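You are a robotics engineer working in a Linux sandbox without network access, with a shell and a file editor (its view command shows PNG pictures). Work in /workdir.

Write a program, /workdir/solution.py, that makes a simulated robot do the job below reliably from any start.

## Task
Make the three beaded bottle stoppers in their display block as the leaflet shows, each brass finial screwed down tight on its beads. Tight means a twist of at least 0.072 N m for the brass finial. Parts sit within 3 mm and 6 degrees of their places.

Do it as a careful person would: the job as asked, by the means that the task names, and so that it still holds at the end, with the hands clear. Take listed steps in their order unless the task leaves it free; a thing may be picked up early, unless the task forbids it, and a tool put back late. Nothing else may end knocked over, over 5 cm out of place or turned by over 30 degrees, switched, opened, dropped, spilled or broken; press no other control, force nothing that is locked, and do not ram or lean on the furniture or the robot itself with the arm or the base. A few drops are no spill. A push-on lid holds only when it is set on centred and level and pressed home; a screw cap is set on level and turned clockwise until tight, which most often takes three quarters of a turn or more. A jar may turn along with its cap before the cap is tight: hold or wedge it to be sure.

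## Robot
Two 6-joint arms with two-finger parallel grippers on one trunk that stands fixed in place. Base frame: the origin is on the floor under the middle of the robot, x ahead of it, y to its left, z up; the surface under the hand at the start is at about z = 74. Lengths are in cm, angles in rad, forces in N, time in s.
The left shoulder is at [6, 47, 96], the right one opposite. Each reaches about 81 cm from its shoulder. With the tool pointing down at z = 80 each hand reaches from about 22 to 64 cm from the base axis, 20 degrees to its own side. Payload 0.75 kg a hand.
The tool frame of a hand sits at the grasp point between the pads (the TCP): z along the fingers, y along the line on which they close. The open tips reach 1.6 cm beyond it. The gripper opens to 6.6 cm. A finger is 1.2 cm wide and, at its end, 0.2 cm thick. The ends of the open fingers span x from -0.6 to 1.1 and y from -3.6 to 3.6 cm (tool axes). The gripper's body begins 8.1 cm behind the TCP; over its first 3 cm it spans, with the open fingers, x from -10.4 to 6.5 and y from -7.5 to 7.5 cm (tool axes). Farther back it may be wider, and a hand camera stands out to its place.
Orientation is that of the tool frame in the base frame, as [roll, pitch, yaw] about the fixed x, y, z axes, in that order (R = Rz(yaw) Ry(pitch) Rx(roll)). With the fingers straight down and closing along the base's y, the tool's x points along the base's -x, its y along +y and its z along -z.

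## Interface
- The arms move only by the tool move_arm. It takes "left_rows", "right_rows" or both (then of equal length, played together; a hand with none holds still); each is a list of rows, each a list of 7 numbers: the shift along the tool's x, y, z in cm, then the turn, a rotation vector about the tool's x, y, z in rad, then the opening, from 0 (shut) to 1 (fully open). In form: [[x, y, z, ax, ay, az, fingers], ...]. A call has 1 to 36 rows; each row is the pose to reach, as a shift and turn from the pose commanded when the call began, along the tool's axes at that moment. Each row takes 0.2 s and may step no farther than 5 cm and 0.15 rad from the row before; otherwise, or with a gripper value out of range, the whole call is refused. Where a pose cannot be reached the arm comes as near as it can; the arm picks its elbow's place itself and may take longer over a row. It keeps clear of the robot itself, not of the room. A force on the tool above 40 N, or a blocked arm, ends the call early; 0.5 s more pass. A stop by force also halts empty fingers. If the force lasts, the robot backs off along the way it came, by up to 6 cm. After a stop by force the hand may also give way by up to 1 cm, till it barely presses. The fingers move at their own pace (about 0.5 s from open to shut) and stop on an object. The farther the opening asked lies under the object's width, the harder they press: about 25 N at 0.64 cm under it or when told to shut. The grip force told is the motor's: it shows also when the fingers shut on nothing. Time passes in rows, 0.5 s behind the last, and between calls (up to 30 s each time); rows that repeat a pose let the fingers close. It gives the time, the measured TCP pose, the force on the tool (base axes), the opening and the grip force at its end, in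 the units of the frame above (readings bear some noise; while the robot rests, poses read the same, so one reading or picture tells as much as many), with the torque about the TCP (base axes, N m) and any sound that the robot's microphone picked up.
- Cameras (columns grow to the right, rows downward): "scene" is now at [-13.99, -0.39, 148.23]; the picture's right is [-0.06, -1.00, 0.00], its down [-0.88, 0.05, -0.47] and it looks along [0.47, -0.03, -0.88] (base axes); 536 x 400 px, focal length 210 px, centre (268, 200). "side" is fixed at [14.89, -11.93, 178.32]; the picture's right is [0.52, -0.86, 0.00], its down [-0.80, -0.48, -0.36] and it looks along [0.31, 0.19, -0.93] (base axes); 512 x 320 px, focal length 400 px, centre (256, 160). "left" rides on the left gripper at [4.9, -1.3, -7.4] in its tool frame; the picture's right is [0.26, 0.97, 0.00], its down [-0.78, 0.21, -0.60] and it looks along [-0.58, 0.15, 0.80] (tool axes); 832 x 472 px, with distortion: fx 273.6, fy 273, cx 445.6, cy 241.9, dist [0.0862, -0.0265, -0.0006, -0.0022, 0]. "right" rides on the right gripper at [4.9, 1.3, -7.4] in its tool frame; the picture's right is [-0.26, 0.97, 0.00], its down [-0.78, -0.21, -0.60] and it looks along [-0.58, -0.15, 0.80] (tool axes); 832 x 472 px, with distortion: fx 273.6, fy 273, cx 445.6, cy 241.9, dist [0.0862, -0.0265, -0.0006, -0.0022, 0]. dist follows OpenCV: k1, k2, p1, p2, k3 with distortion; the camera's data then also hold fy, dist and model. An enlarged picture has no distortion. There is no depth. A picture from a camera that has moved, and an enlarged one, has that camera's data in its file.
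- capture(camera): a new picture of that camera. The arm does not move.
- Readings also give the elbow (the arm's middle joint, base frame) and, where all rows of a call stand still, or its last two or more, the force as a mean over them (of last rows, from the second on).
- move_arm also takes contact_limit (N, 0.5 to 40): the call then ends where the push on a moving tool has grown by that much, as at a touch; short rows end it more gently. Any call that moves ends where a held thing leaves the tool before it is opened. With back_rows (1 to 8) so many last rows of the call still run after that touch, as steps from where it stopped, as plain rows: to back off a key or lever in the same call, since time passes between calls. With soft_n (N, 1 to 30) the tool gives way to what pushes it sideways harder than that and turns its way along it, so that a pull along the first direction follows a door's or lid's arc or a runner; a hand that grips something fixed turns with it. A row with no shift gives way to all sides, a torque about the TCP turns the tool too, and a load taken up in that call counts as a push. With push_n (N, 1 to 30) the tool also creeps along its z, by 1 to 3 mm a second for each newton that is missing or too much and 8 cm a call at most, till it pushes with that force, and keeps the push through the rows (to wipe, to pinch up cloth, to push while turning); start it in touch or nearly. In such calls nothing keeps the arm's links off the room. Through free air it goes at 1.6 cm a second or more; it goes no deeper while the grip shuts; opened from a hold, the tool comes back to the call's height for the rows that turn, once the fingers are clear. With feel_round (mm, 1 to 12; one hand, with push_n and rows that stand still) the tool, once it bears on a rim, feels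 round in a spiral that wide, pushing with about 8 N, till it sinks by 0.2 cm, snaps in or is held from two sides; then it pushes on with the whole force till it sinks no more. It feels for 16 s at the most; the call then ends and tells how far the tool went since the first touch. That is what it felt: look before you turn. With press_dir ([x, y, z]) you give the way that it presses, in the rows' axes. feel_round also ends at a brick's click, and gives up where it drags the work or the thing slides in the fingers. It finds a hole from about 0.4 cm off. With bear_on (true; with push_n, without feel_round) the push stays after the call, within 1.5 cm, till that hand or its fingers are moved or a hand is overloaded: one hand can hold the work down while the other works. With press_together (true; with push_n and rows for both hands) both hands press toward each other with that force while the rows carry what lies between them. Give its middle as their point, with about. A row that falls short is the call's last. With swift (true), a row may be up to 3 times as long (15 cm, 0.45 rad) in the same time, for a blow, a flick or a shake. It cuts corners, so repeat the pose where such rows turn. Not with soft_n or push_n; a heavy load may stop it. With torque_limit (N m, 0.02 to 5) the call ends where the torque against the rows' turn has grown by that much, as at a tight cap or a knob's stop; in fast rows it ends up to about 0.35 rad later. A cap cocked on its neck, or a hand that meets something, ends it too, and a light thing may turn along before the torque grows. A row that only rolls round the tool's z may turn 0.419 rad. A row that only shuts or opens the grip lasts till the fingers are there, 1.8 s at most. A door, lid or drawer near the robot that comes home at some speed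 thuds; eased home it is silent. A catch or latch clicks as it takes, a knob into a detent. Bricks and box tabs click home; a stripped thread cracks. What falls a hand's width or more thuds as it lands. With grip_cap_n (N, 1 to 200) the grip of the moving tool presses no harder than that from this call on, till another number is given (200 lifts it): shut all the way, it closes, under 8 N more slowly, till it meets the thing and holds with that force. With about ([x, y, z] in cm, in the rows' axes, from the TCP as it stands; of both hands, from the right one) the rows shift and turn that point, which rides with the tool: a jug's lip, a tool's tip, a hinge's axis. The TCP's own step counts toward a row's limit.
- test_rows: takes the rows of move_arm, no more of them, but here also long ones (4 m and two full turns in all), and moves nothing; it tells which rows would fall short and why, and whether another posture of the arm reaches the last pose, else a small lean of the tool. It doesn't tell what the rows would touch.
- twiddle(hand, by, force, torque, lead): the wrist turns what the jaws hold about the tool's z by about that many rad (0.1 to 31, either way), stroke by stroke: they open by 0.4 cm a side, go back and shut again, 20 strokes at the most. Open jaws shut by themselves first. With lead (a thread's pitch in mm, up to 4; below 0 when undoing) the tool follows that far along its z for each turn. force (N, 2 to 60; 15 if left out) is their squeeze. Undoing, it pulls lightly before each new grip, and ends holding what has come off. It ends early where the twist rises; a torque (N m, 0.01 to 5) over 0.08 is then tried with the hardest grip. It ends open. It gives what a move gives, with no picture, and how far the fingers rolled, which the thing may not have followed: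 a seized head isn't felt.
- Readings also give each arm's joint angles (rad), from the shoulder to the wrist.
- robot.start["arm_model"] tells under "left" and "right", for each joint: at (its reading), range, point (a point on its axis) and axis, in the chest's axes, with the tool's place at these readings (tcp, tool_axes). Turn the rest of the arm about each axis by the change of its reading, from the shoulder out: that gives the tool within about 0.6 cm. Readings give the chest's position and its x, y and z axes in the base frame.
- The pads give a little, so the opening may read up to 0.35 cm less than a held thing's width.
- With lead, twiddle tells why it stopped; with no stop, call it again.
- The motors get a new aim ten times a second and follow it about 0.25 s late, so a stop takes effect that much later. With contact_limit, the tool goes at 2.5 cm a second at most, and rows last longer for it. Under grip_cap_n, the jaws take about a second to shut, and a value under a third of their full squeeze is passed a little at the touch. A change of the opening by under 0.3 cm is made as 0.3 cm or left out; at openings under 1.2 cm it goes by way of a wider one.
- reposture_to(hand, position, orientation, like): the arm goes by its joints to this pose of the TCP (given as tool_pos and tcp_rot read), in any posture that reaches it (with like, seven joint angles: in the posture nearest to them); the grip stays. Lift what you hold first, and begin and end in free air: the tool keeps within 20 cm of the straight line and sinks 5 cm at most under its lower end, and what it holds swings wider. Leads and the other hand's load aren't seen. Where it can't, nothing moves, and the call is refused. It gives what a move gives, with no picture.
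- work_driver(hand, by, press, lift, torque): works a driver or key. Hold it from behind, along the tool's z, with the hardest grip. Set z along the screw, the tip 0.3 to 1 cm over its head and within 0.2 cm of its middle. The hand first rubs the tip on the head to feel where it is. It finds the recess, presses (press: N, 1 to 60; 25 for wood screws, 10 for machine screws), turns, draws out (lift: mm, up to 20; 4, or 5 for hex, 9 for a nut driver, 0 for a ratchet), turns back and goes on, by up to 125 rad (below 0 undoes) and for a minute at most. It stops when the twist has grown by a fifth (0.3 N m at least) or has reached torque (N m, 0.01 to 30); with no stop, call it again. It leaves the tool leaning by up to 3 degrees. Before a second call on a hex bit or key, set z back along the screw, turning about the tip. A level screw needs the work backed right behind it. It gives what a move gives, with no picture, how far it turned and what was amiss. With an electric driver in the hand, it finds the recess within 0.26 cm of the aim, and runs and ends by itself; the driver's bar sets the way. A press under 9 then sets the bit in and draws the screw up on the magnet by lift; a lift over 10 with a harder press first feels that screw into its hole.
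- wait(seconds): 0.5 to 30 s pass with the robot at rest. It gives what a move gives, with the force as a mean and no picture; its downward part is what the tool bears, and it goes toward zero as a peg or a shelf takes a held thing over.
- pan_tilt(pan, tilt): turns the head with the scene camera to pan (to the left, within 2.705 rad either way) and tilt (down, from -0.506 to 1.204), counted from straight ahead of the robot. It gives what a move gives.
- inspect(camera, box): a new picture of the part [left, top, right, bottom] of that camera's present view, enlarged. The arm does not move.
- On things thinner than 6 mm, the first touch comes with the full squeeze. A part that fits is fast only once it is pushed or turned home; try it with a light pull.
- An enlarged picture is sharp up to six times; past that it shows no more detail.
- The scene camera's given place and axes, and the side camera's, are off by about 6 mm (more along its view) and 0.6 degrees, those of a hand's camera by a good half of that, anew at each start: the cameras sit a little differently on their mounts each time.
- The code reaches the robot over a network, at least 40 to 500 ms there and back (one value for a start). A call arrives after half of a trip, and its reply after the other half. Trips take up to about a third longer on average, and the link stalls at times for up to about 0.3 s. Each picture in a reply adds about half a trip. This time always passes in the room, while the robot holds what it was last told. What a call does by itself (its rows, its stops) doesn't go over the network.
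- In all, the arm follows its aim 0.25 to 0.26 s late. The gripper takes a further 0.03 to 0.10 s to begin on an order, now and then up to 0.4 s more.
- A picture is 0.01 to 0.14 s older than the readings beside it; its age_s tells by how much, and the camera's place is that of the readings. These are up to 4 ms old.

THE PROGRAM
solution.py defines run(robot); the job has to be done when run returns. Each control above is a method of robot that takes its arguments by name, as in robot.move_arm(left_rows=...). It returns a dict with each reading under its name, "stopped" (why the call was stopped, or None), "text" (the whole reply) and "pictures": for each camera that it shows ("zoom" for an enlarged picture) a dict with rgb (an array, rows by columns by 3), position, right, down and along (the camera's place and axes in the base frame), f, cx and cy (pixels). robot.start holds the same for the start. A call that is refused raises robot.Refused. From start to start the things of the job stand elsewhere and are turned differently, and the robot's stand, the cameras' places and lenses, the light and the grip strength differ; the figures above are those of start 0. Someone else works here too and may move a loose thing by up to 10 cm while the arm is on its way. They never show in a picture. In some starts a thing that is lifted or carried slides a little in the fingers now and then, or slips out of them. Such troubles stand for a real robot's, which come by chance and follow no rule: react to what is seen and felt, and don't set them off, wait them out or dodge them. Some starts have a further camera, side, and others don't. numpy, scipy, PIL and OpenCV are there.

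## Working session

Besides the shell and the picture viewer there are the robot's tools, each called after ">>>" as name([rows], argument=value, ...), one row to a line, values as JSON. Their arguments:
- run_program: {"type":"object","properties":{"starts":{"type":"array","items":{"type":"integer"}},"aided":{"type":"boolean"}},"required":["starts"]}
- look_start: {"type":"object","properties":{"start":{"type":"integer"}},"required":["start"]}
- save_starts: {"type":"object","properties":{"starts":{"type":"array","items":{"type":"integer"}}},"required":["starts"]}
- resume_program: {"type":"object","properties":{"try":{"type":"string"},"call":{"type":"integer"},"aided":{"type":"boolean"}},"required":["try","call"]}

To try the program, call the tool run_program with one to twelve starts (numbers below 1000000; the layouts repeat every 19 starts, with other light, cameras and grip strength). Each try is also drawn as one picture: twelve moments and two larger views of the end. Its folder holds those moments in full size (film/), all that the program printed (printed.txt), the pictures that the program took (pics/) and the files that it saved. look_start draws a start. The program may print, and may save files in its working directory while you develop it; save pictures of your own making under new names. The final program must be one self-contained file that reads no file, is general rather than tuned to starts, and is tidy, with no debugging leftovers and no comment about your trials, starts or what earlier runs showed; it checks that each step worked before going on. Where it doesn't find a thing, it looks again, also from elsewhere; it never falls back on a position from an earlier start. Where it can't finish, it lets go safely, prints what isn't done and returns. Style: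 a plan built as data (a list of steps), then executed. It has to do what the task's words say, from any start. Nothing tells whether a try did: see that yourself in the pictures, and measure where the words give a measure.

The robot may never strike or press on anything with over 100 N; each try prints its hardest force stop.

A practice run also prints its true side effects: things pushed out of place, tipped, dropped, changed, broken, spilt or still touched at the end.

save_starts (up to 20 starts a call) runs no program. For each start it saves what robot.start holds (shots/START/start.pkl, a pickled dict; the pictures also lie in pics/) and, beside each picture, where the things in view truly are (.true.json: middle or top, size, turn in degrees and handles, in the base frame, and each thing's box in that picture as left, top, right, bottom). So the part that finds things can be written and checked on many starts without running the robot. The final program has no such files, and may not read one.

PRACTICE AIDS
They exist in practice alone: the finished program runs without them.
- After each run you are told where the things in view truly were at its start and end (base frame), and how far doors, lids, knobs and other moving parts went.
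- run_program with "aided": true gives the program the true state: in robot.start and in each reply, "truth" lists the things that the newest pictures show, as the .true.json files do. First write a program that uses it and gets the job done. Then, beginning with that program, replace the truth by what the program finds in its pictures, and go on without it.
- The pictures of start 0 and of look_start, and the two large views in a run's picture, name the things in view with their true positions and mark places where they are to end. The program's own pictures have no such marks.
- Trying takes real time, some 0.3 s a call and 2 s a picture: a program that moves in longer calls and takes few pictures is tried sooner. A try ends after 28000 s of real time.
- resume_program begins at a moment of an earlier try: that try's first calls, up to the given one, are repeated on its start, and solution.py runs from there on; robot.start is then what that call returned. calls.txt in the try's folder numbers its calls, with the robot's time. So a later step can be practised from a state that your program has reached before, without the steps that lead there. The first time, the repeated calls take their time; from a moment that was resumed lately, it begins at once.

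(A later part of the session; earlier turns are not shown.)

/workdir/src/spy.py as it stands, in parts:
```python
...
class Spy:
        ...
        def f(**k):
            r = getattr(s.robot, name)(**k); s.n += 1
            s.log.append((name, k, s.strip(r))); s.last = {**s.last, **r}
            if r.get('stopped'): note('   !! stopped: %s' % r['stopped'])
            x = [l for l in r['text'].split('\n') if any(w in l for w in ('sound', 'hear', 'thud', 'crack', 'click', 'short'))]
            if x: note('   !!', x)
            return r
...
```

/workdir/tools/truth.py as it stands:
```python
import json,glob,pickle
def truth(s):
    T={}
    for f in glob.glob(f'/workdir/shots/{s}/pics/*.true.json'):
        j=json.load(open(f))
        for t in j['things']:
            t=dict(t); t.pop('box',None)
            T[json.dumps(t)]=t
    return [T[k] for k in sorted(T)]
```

```bash
cd /workdir/runs/023_start42; grep -n "turn c\|watch" log.txt | sed -n 1,30p | cut -c1-170; python3 - <<'E'
import cv2,glob,numpy as np
fs=sorted(glob.glob('shots/*.jpg')); fs=[f for f in fs if int(f[6:10])>196][:4]; ims=[cv2.resize(cv2.imread(f),(640,363)) for f in fs]
cv2.imwrite('/tmp/m.png',np.vstack([np.hstack(ims[:2]),np.hstack(ims[2:4])]))
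E
```

```text
117: 199  325.1    turn collar [(0.77, -22), (0.76, 38), (0.76, 38), (0.76, 38)]
118: 199  325.1    turn cube [(0.43, 11), (0.73, 38), (0.63, 41), (0.46, 55)]
121: 199  325.1    watch gap 0.47 followed 5 [0.01 0.07 0.48]  | true [52.0, -4.0, 87.5] yaw 143.0 tilt 0 stem [52.0, -4.0, 81.5] yaw -52.0 tilt 0
122: 202  329.9    turn collar [(0.81, -21), (0.62, 38), (0.8, 39), (0.8, 39)]
123: 202  329.9    turn cube [(0.34, 5), (0.73, 37), (0.73, 38), (0.46, 65)]
126: 202  329.9    watch gap 0.50 followed 0 [-0.02  0.03  0.52]  | true [52.0, -4.0, 87.5] yaw 143.0 tilt 0 stem [52.0, -4.0, 81.5] yaw -52.0 tilt 0
128: 211  345.1    turn collar [(0.79, 9), (0.79, 9), (0.3, 33), (0.8, 69)]
129: 211  345.1    turn cube [(0.28, -5), (0.73, 37), (0.71, 40), (0.51, 63)]
132: 211  345.1    watch gap 0.54 followed 90 [-0.06 -0.1   0.53]  | true [52.0, -4.0, 87.4] yaw 21.0 tilt 0 stem [52.0, -4.0, 81.5] yaw -142.0 tilt 0
134: 220  360.2    turn collar [(0.77, -4), (0.77, -4), (0.32, 40), (0.76, 56)]
135: 220  360.2    turn cube [(0.58, -31), (0.59, 40), (0.65, 51), (0.69, 59)]
138: 220  360.2    watch gap 0.53 followed 70 [-0.11 -0.1   0.53]  | true [51.9, -4.0, 87.4] yaw -98.0 tilt 0 stem [51.9, -4.0, 81.5] yaw 146.0 tilt 0
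140: 229  375.6    turn collar [(0.76, 21), (0.73, 21), (0.77, 22), (0.77, 22)]
141: 229  375.6    turn cube [(0.46, -2), (0.67, 46), (0.68, 49), (0.67, 53)]
144: 229  375.6    watch gap 0.49 followed 98 [-0.13 -0.12  0.51]  | true [51.9, -4.1, 87.4] yaw 141.0 tilt 0 stem [51.9, -4.1, 81.5] yaw 51.0 tilt 0
146: 237  389.8    turn collar [(0.81, -21), (0.21, 17), (0.81, 39), (0.81, 39)]
147: 237  389.8    turn cube [(0.69, 1), (0.76, 10), (0.63, 13), (0.54, 88)]
150: 237  389.8    watch gap 0.53 followed 41 [-0.07 -0.15  0.5 ]  | true [52.0, -4.1, 87.4] yaw 20.0 tilt 0 stem [52.0, -4.1, 81.5] yaw 8.0 tilt 0
152: 245  404.5    turn collar [(0.74, 20), (0.74, 20), (0.73, 20), (0.73, 21)]
153: 245  404.5    turn cube [(0.71, -11), (0.62, 2), (0.39, 47), (0.72, 78)]
156: 245  404.5    watch gap 0.50 followed 20 [-0.12 -0.12  0.48]  | true [51.9, -4.1, 87.4] yaw -99.0 tilt 0 stem [51.9, -4.1, 81.5] yaw -10.0 tilt 0
158: 250  415.7    turn collar [(0.71, 21), (0.72, 21), (0.72, 22), (0.72, 22)]
159: 250  415.7    turn cube [(0.66, 12), (0.63, 17), (0.67, 24), (0.6, 86)]
162: 250  415.7    watch gap 0.47 followed 57 [-0.14 -0.08  0.45]  | true [51.9, -4.0, 87.4] yaw 140.0 tilt 0 stem [51.9, -4.0, 81.5] yaw -69.0 tilt 0
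164: 259  431.0    turn collar [(0.73, -12), (0.73, -12), (0.58, 45), (0.72, 48)]
165: 259  431.0    turn cube [(0.54, 1), (0.45, 1), (0.65, 73), (0.73, 76)]
168: 259  431.0    watch gap 0.51 followed 36 [-0.14 -0.1   0.47]  | true [51.9, -4.0, 87.4] yaw 18.0 tilt 0 stem [51.9, -4.0, 81.5] yaw -103.0 tilt 0
170: 266  444.2    turn collar [(0.78, -29), (0.78, 31), (0.78, 31), (0.78, 31)]
171: 266  444.2    turn cube [(0.76, -29), (0.49, 35), (0.64, 52), (0.72, 60)]
174: 266  444.2    watch gap 0.42 followed 16 [-0.11 -0.11  0.46]  | true [51.9, -4.0, 87.3] yaw -101.0 tilt 0 stem [51.9, -4.0, 81.5] yaw -120.0 tilt 0
```

View /tmp/m.png

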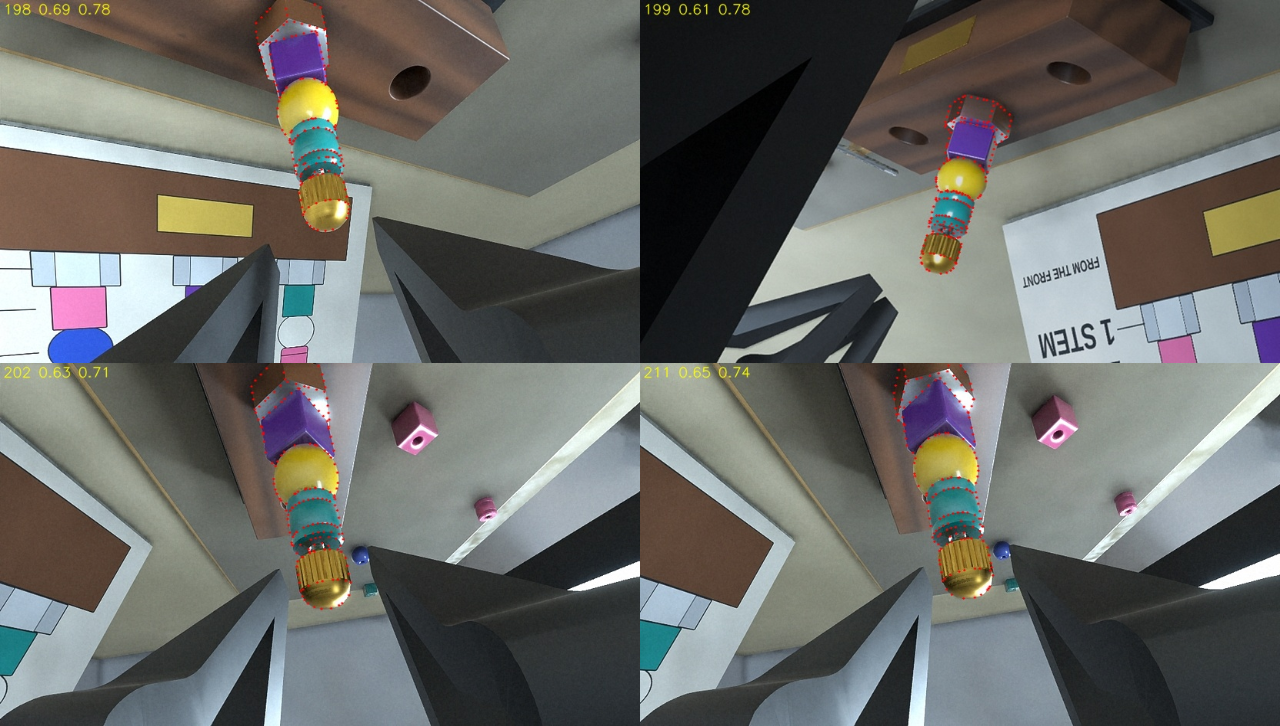

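```bash
cd /workdir/src; cat dv.py; cat t15.py mock.py; sed -n 1,215p g_sight.py
```

```text
# dev helpers
import pickle,time,sys,glob,os
sys.path.insert(0,'/workdir/dev'); sys.path.insert(0,'/workdir/tools')
from sheet import sheet
from truth import truth
np.set_printoptions(precision=2,suppress=True,linewidth=200)
def tpose(t):
    h=(t['yaw']+90)*DEG
    R=about(2,h)@about(1,t['tilt']*DEG)@about(2,np.pi/2)
    return Pose(np.array(t['centre'],float),R)
def shape_of(name):
    for s in (CUBE,ROUND,BARREL,FINIAL,STEM,BLOCK,BOARD):
        if s.name in name: return s
def draw(view,things,screens=(),img=None,col=(255,0,0),count=400,r=1):
    img=view.rgb.copy() if img is None else img
    P,U,N=outline(things,view,view.screens+list(screens),count)
    for u in U: cv2.circle(img,(int(round(u[0]*16)),int(round(u[1]*16))),int(r*16),col,-1,cv2.LINE_AA,4)
    return img
def old_views(run,s):
    st=pickle.load(open(f'/workdir/shots/{s}/start.pkl','rb'))
    K={h:Kinematics(st['arm_model'][h],np.array(st['chest position'])) for h in HANDS}
    old=pickle.load(open(f'/workdir/dev/cal{s}.pkl','rb'))
    for h in HANDS: K[h].errors=old[h]*np.r_[K[h].signs,np.ones(10)]
    V=[]
    for l in pickle.load(open(f'/workdir/runs/{run}/log.pkl','rb')):
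        h=l['cam']
        if h not in HANDS: V.append(None); continue
        v=View(l['pic'],h); r=l['read']; v.tag=l.get('tag'); v.read=r
        T=Pose(np.array(r[h+'_tool_pos']),Rotation.from_euler('xyz',r[h+'_tcp_rot']).as_matrix())
        v.joints=K[h].solve(T,K[h].joints_of(r[h+'_joint angles']),-.1)
        v.pose=K[h].true_camera(v.joints,v.told); v.tool=K[h].tool(v.joints+K[h].bend(v.joints))
        v.fingers=fingers_of(v.pose.inverse()@v.tool,r[h+'_opening']); V.append(v)
    return V,K
_truth=truth
def truth(s):
    T=_truth(s%19)
    if not any('block' in t['name'] for t in T):
        st=[t for t in T if 'stem' in t['name']]
        T.append(dict(name='display block',centre=[st[0]['centre'][0]-.1,max(t['centre'][1] for t in st)+19,77.3],yaw=-90,tilt=0))
    return T
from PIL import Image
class Run:
    def __init__(s,name):
        s.dir=f'/workdir/runs/{name}'; d=pickle.load(open(s.dir+'/spy.pkl','rb')); s.log,s.events=d['log'],d['events']; s.start=s.log[0][2]
        s.K={h:Kinematics(s.start['arm_model'][h],np.array(s.start['chest position'])) for h in HANDS}
        s.ve={e[1]:e for e in s.events if e[0]=='view'}; s.off=d.get('offset',0)
        for e in s.ve.values(): s.K[e[2]].errors=e[4]
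        s.seed=int(name.split('start')[1].split('_')[0])
        F=sorted([f for f in glob.glob(s.dir+'/pics/*.png') if not os.path.basename(f).startswith('000_')],key=lambda f:int(os.path.basename(f).split('_')[0]))
        N=[n for n,e in enumerate(s.log) if n and e[2]['pictures']]; s.files=dict(zip(N[::-1],F[::-1]))
        if len(N)!=len(F): print('pictures',len(N),len(F))
    def view(s,n,final=True):
        _,_,h,q,err,op,tag=s.ve[n]; (key,p),=s.log[n][2]['pictures'].items()
        f=s.files[n]
        v=View(dict(p,rgb=np.array(Image.open(f).convert('RGB'))),h); v.joints,v.call,v.tag,v.opening=q,n,tag,op
        s.place(v,None if final else err); v.truth=s.log[n][2].get('truth'); return v
    def place(s,v,err=None):
        K=s.K[v.camera]; v.pose=K.true_camera(v.joints,v.told,err); v.tool=K.tool(v.joints+K.bend(v.joints,err)); v.fingers=fingers_of(v.pose.inverse()@v.tool,v.opening)
    def views(s,f): return [s.view(n) for n,e in s.ve.items() if f(e[6])]
def rest_pose(t):
    P=tpose(t); S=shape_of(t['name'])
    if S is STEM: P=Pose(P.p,P.R@about(2,np.pi/6))
    if S is BLOCK: P=Pose(P.p+2.1*UP)
    if S is BOARD: P=Pose(P.p+.1*UP)
    return S,P
def note(*a): print(*a)
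exec(open('/workdir/src/env.py').read())
from mock import Mock
DESIGN=[['teal cube','white round','pink barrel'],['purple cube','yellow round','teal barrel'],['pink cube','blue round','white barrel']]
def truth_cell(s):
    T=truth(s); b=[t for t in T if 'block' in t['name']][0]; parts=[]
    for t in T:
        S=shape_of(t['name'])
        if S in(BLOCK,BOARD): continue
        P=tpose(t); P=Pose(P.p,about(2,(t['yaw']+90)*DEG)@about(1,t['tilt']*DEG)); parts.append(Part(S,'steel' if S is STEM else t['name'].split()[0],rested(S,P,.15)))
    cell=Cell(Mock(s,globals()),parts); cell.block=Pose(np.array(b['centre'])+2.1*UP); cell.board=Pose(cell.block.p+[-6.5,0,-4.2])
    cell.leaflet=Pose(cell.block.p+[11.3 if s%19!=1 else 10.5,-4,-5.4],about(1,30*DEG)); cell.fixtures=[(REST,p.pose) for p in parts if p.shape is STEM]
    for a in cell.arms: a.reposture(cell.station(a,*PARKING))
    return cell
def show(way): return ' '.join('%s%s(%d,%d)'%(r.arm.hand[0].upper() if i%2==0 else '>','' if i%2==0 or r.final else '@%.0f,%.0f'%tuple(r.part.p[:2]),round(np.degrees(heading_of(r.tool.R[:,1])-np.pi/2)+540)%360-180,round(np.degrees(r.lean))) for i,r in enumerate(way))
if __name__=='__main__':
  ORDER=eval(os.environ.get('ORDER','(1,0,2)'))
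  for s in map(int,sys.argv[1:]):
    cell=truth_cell(s); out=[]; tot=0; t0=time.time(); moves=0
    for h in ORDER:
        for name in ['steel stem']+DESIGN[h]+['brass finial']:
            C=[p for p in cell.parts if str(p)==name and p.hole is None]
            if not C: continue
            R=[(*Planner(cell,p,h).best(),p) for p in C]; c,w,p=min(R,key=lambda r:r[0])
            if w is None: out.append(f'  NONE {name} h{h} {p.pose.p}'); p.pose=Pose(cell.seat(p.shape,h)); p.hole=h; continue
            if c>1.7: out.append(f'  {name} h{h} {p.pose.p[:2].round()} {c:.1f} {show(w)}')
            tot+=c; moves+=len(w)//2; p.pose=w[-1].part.raised(-release_of(p.shape)); p.hole=h
    print(s,cell.block.p[:2],'cost %.1f moves %d time %.0f'%(tot,moves,time.time()-t0)); print('\n'.join(out))
import pickle,numpy as np
from scipy.spatial.transform import Rotation
class Mock:
    """kinematic stand-in"""
    class Refused(Exception): pass
    def __init__(s,n,G):
        s.G=G; s.start=pickle.load(open(f'/workdir/shots/{n%19}/start.pkl','rb')); s.r={k:v for k,v in s.start.items() if k!='pictures'}
        s.K={h:G['Kinematics'](s.start['arm_model'][h],np.array(s.start['chest position'])) for h in ('left','right')}
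        s.q={h:s.K[h].joints_of(s.r[h+'_joint angles']) for h in s.K}; s.cmd={h:s.K[h].tool(s.q[h]) for h in s.K}; s.r['clock']=0
        s.mount={h:s.cmd[h].inverse()@G['View'](s.start['pictures'][h],h).told for h in s.K}; s.calls=0; s.jaw=lambda h,w:w
    def set(s,h,P,near=None):
        q=s.K[h].solve(P,s.q[h] if near is None else near,-.02)
        if q is None: print('MOCK unreachable',h,P.p); return
        if near is None and abs(q-s.q[h]).max()>.6: print('MOCK jump',h,q-s.q[h])
        s.q[h]=q; q=q-s.K[h].lead(q,np.zeros(6)); T=s.K[h].tool(q)
        s.r[h+'_tool_pos']=T.p.tolist(); s.r[h+'_tcp_rot']=Rotation.from_matrix(T.R).as_euler('xyz').tolist(); s.r[h+'_joint angles']=np.insert(q*s.K[h].signs,2,0).tolist()
    def reply(s,**k): s.calls+=1; s.r['clock']+=.3; return dict(s.r,stopped=None,text='',pictures={},**k)
    def reposture_to(s,hand,position,orientation,like):
        P=s.G['Pose'](np.array(position),Rotation.from_euler('xyz',orientation).as_matrix()); s.cmd[hand]=P; s.set(hand,P,s.K[hand].joints_of(like)); return s.reply()
    def move_arm(s,left_rows=None,right_rows=None):
        for h,rows in (('left',left_rows),('right',right_rows)):
            if not rows: continue
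            assert len(rows)<=36; last=c=s.cmd[h]
            for r in rows:
                P=c@s.G['Pose'](np.array(r[:3]),s.G['spin'](r[3:6])); g=last.gap_to(P)
                assert np.linalg.norm(g[:3])<.15 and np.linalg.norm(g[3:])<5 and 0<=r[6]<=1
                s.set(h,P); last=P; s.r[h+'_opening']=s.jaw(h,r[6]*6.6)
            s.cmd[h]=last; s.r['clock']+=.2*len(rows)+.5
        return s.reply()
    def capture(s,camera,key=None):
        C=s.K[camera].tool(s.K[camera].joints_of(s.r[camera+'_joint angles']))@s.mount[camera]
        p=dict(s.start['pictures'][camera],position=C.p,right=C.R[:,0],down=C.R[:,1],along=C.R[:,2])
        return dict(text='',stopped=None,pictures={key or camera:p})
    def inspect(s,camera,box):
        assert 0<=box[0]<box[2]<=832 and 0<=box[1]<box[3]<=472,box
        return s.capture(camera,'zoom')


# ------------------------------------------------------------ finding things

COLOURS = {"blue": (0.17, 0.26, 0.57), "brass": (0.46, 0.38, 0.16), "pink": (0.42, 0.24, 0.34),
           "purple": (0.30, 0.20, 0.50), "teal": (0.14, 0.425, 0.43), "white": (0.325, 0.34, 0.34),
           "yellow": (0.44, 0.41, 0.14)}
MESH = 0.25
GRID = np.stack(np.meshgrid(np.arange(18, 74, MESH), np.arange(-70, 74, MESH), indexing="ij"), -1)


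def plan_view(views, heights, screens=()):
    """The views laid onto a surface over the grid: its colours, and their contrast to their surroundings."""
    surface = np.dstack([GRID, np.broadcast_to(heights, GRID.shape[:2])])
    rough = surface[2::4, 2::4]
    points, colours, contrast, total = rough.reshape(-1, 3), 0, 0, 1e-3
    for view in views:
        back = view.pose.p - points
        weight = np.clip((55 - norm(back)) / 30, 0, 1) * np.clip((unit(back)[:, 2] - 0.35) / 0.4, 0, 1)
        weight *= view.shows(points, 4) & ~hidden(points, view.pose, view.screens + list(screens), 0.25)
        weight = cv2.erode(weight.reshape(rough.shape[:2]).astype(np.float32), np.ones((3, 3)))
        weight = cv2.resize(weight, GRID.shape[1::-1])[..., None]
        image = cv2.remap(cv2.GaussianBlur(view.rgb, (0, 0), 0.8), view.project(surface).astype(np.float32),
                          None, cv2.INTER_LINEAR)
        contrast += weight * np.log((image + 15.0) / (cv2.medianBlur(image, 25) + 15.0))
        colours, total = colours + weight * image, total + weight
    return colours / total, contrast / (total + 0.3)


def box_sum(plan, depth, width):
    return cv2.boxFilter(plan, -1, (int(width / MESH) | 1, int(depth / MESH) | 1), normalize=False,
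                         borderType=cv2.BORDER_CONSTANT)


def peaks(plan, count, spacing):
    """Grid indices of a plan's highest peaks."""
    tops = np.argwhere((plan > 0) & (plan == cv2.dilate(plan, np.ones((2 * int(spacing / MESH) + 1,) * 2))))
    return sorted(map(tuple, tops), key=lambda at: -plan[at])[:count]


def slid(plan, heading, distance):
    return np.roll(plan, np.rint(level(heading)[:2] * distance / MESH).astype(int), (0, 1))


def standing_out(plan, blur, distance):
    """How much each place differs from those at a distance, in the direction in which it differs least."""
    soft = np.atleast_3d(cv2.GaussianBlur(plan, (0, 0), blur / MESH))
    return np.min([norm(soft - (slid(soft, heading, distance) + slid(soft, heading, -distance)) / 2)
                   for heading in np.arange(8) * np.pi / 8], axis=0)


def best_views(views, place, screens, count):
    clear = [view for view in views
             if view.shows(place, 15) and not hidden(place[None], view.pose, view.screens + screens, 0.4)[0]]
    return sorted(clear, key=lambda view: norm(view.pose.p - place))[:count]


def colour_misses(views, place):
    """How far the colour that the views show at a place lies from each of the parts' colours."""
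    shares = []
    for view in views:
        pixels = view.project(place) + lathe([(0.3, 0), (0.5, 0), (0.65, 0)], 12)[:, :2] * view.scale_at(place)
        columns, rows = np.clip(np.rint(pixels), 0, view.size - 1).astype(int).T
        samples = view.rgb[rows, columns] + 1.0
        shares += list(samples / samples.sum(1, keepdims=True))
    return {name: norm(np.median(shares, axis=0) - share) for name, share in COLOURS.items()}


def colours_at(views, place):
    misses = colour_misses(views, place)
    return [name for name, miss in misses.items() if miss < min(0.1, min(misses.values()) + 0.045)]


def rested(shape, pose, within):
    """The pose stood up or laid level if it is within that angle of it, and with its y axis level."""
    axes = pose.R @ about(0, np.pi) if shape.reversible and pose.axis[2] < 0 else pose.R
    tilt = angle_between(axes[:, 2], UP)
    square = np.round(tilt / (np.pi / 2)) * np.pi / 2
    tilt = square if abs(tilt - square) < within and shape is not STEM else tilt
    heading = heading_of(axes[:, 2]) if 0 < tilt < np.pi else heading_of(axes[:, 0]) * (shape in (CUBE, STEM))
    return Pose(pose.p, about(2, heading) @ about(1, tilt))


def recognise(looker, shape, guesses, slack, tries):
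    """Score and pose of the best fit of a resting shape, from the likeliest of the guesses. Most things stand."""
    def standing(pose):
        return pose.axis[2] > 0.9

    guesses, fits = sorted(guesses, key=lambda guess: -looker.glance(shape, guess, slack)), []
    for guess in list(filter(standing, guesses))[:2] + list(itertools.filterfalse(standing, guesses))[:tries]:
        tilt = 0.1 if shape in (ROUND, STEM) and not standing(guess) else 0.02
        fit = looker.fit([(shape, guess)], guess.p, spread([tilt, tilt, 0.15], [slack, slack, 0.15]))
        pose = rested(shape, fit.motion @ guess, 0.15)
        doubt = 0.08 * (shape is not STEM and not standing(guess)) + 0.5 * max(abs(pose.p[2] - guess.p[2]) - 0.3, 0)
        fits.append((fit.score - doubt, pose))
    return max(fits, key=lambda fit: fit[0])


def find_large(views, shape, guesses, modes):
    """The pose of the block, the board or the leaflet that fits best."""
    fits = [(0, None)]
    for guess in guesses:
        middle = guess.place(shape.bodies[0].middle)
        looker = Looker(best_views(views, middle, [], 8), middle, shape.radius, grains=(0.4, 0.1))
        fit = looker.fit([(shape, guess)], middle, modes)
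        fits.append((fit.score, fit.motion @ guess))
    score, pose = max(fits, key=lambda fit: fit[0])
    note(shape.name, [round(s, 2) for s, p in fits])  #DEV
    if score < 0.35:
        raise Trouble(f"the {shape.name} is not to be seen")
    return pose


def find_block(views):
    colours, _ = plan_view(views, TABLE_HEIGHT + 5.4)
    wood = np.clip(np.log((colours[..., 0] + 5) / (colours[..., 1] + 5)), 0, 0.3)
    tops = peaks(2 * box_sum(wood, 6.3, 22) - box_sum(wood, 10, 26), 3, 5)
    guesses = [Pose(np.r_[GRID[at], TABLE_HEIGHT + 5.4]) for at in tops]
    return find_large(views, BLOCK, guesses, spread([0, 0, 0.05], [1.2, 0.8, 0.3]))


def find_board(views, height):
    _, contrast = plan_view(views, height)
    rim = np.clip(contrast[..., 0] - contrast[..., 2], 0, 0.1)
    tops = peaks(box_sum(rim, 32.5, 80.5) - box_sum(rim, 30.5, 78.5), 2, 5)
    guesses = [Pose(np.r_[GRID[at], height]) for at in tops]
    return find_large(views, BOARD, guesses, spread([0, 0, 0.02], [0.8, 0.8, 0]))


def find_leaflet(views, points, block, table):
    """The leaflet is the plane of features that rises behind the block."""
    points = points[(points[:, 2] > table + 4) & (abs(points[:, 0] - block.p[0] - 26) < 19)]
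    terms, kept = np.c_[np.ones(len(points)), points[:, 1], points[:, 2] - table], np.ones(len(points), bool)
    for tolerance in (8, 4, 2, 1, 0.5):
        foot, skew, slope = plane = np.linalg.lstsq(terms[kept], points[kept, 0], rcond=None)[0]
        kept = abs(terms @ plane - points[:, 0]) < tolerance
    if kept.sum() < 20:
        raise Trouble("the leaflet is not to be seen")
    card = Pose(np.array([foot, 0, table]), about(2, -np.arctan(skew)) @ about(1, np.arctan(slope / np.hypot(1, skew))))
    middle = np.percentile(card.local(points[kept])[:, 1], [1, 99]).mean()
    return find_large(views, LEAFLET, [card @ Pose(middle * EY)], spread(0, [0.1, 2.0, 0.3], card.R))


def read_leaflet(views, leaflet, parts):
    """For each hole, the beads that the leaflet draws in it, from the bottom up."""
    rows = []
    for shape, height in ((CUBE, 12.25), (ROUND, 15.5), (BARREL, 18.9)):
        beads = [part for part in parts if part.shape is shape]
        spots = leaflet.place([(0, y, height) for y in (13.55, 4.45, -4.7)])
        misses = [colour_misses(best_views(views, spot, [], 9), spot) for spot in spots]
        note(shape.name, [{k: round(m[k], 2) for k in [b.colour for b in beads]} for m in misses])  #DEV
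        rows.append([beads[k] for k in linear_sum_assignment([[m[b.colour] for b in beads] for m in misses])[1]])
    return list(zip(*rows))


def free_ground(cell):
    """Where on the grid an unseen part could lie: near the board, where nothing known stands."""
    spots = np.dstack([GRID, cell.ground(GRID) + 0.9])
    free = np.all(abs(cell.board.local(spots)[..., :2] - [3, 0]) < [23, 54], axis=-1)
    free &= (cell.leaflet.local(spots)[..., 0] < -1) | (abs(cell.leaflet.local(spots)[..., 1]) > 24)
    free[free] = Obstacles(cell.screens(), []).distances(spots[free]).min(0) > 0.5
    return free & np.all([norm(spots - hole) > 1.8 for hole in cell.block.place(HOLES)], axis=0)


def find_stems(cell, views, contrast):
    """Give the stems of unknown place the places of long, busy patches that fit their shape."""
    busy = cv2.GaussianBlur(np.minimum(standing_out(contrast.mean(2, keepdims=True), 0.25, 1.25), 0.15), (0, 0), 0.6 / MESH)
    bars = np.array([np.min([slid(busy, heading, step) for step in (-2.4, -1.2, 0, 1.2, 2.4)], axis=0)
                     for heading in np.arange(12) * np.pi / 12])
    missing = [part for part in cell.parts if part.shape is STEM and part.pose is None]
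    for _ in range(len(missing) + 6):
        tops = peaks(bars.max(0) * free_ground(cell), 1, 1) if missing else []
        for row, column in tops:
            place, screens = np.r_[GRID[row, column], cell.ground(GRID[row, column]) + 1.35], cell.screens()
            looker = Looker(best_views(views, place, screens, 4), place, 8, screens, grains=(0.2, 0.07))
            along = level(bars[:, row, column].argmax() * np.pi / 12)
            guesses = [Pose(place + axes[:, 2] * ahead, axes) for axes in STEM.attitudes
                       if abs(axes[:, 2] @ along) > 0.92 for ahead in (1, 2.5)]
            score, pose = recognise(looker, STEM, guesses, 0.6, 3)
            note("stem?", place, round(score, 2), pose.p, pose.axis)  #DEV
            bars[:, norm(GRID - place[:2]) < 1.5] = 0
            if score > 0.35:
                missing.pop().pose = pose


def find_small(cell, views, contrast):
    """Give the beads and finials of unknown place the places of spots that fit their colour and shape."""
    missing = [part for part in cell.parts if part.shape is not STEM and part.pose is None]
    kinds, screens = {(part.shape, part.colour) for part in cell.parts if part.shape is not STEM}, cell.screens()
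    light = contrast.mean(2, keepdims=True)
    shadeless = np.dstack([1.5 * (contrast - light), np.maximum(light, 0.3 * light)])
    plan, sightings = standing_out(shadeless, 0.5, 2.0) * free_ground(cell), []
    for at in peaks(plan, len(missing) + 6 if missing else 0, 1.5):
        place = np.r_[GRID[at], cell.ground(GRID[at]) + 0.9]
        near = best_views(views, place, screens, 4)
        colours = colours_at(near, place) if near else []
        if any(part.colour in colours for part in missing):
            looker, grounds = Looker(near, place, 2.2, screens), set(cell.ground(place + lathe([(0.8, 0)], 4)))
            fits = {shape: recognise(looker, shape, [shape.standing(place, axes, ground) for ground in grounds
                                                     for axes in shape.attitudes], 0.35, 2)
                    for shape in {shape for shape, colour in kinds if colour in colours}}
            best = max(score for score, _ in fits.values())
            sightings.append({(shape, colour): (score + 0.3 * min(plan[at], 0.4), pose) for colour in colours
                              for shape, (score, pose) in fits.items() if score > max(0.3, best - 0.1)})
            note("spot?", place, round(plan[at], 2), colours, {s.name: round(float(f[0]), 2) for s, f in fits.items()})  #DEV
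    offers = [[sighting.get((part.shape, part.colour), (0, None)) for sighting in sightings] for part in missing]
    if sightings:
        for i, j in zip(*linear_sum_assignment([[-score for score, _ in row] for row in offers])):
            missing[i].pose = offers[i][j][1]


def find_parts(cell, views):
    _, contrast = plan_view(views, cell.ground(GRID) + 0.9, [(BLOCK, cell.block)])
    find_stems(cell, views, contrast)
    find_small(cell, views, contrast)
```

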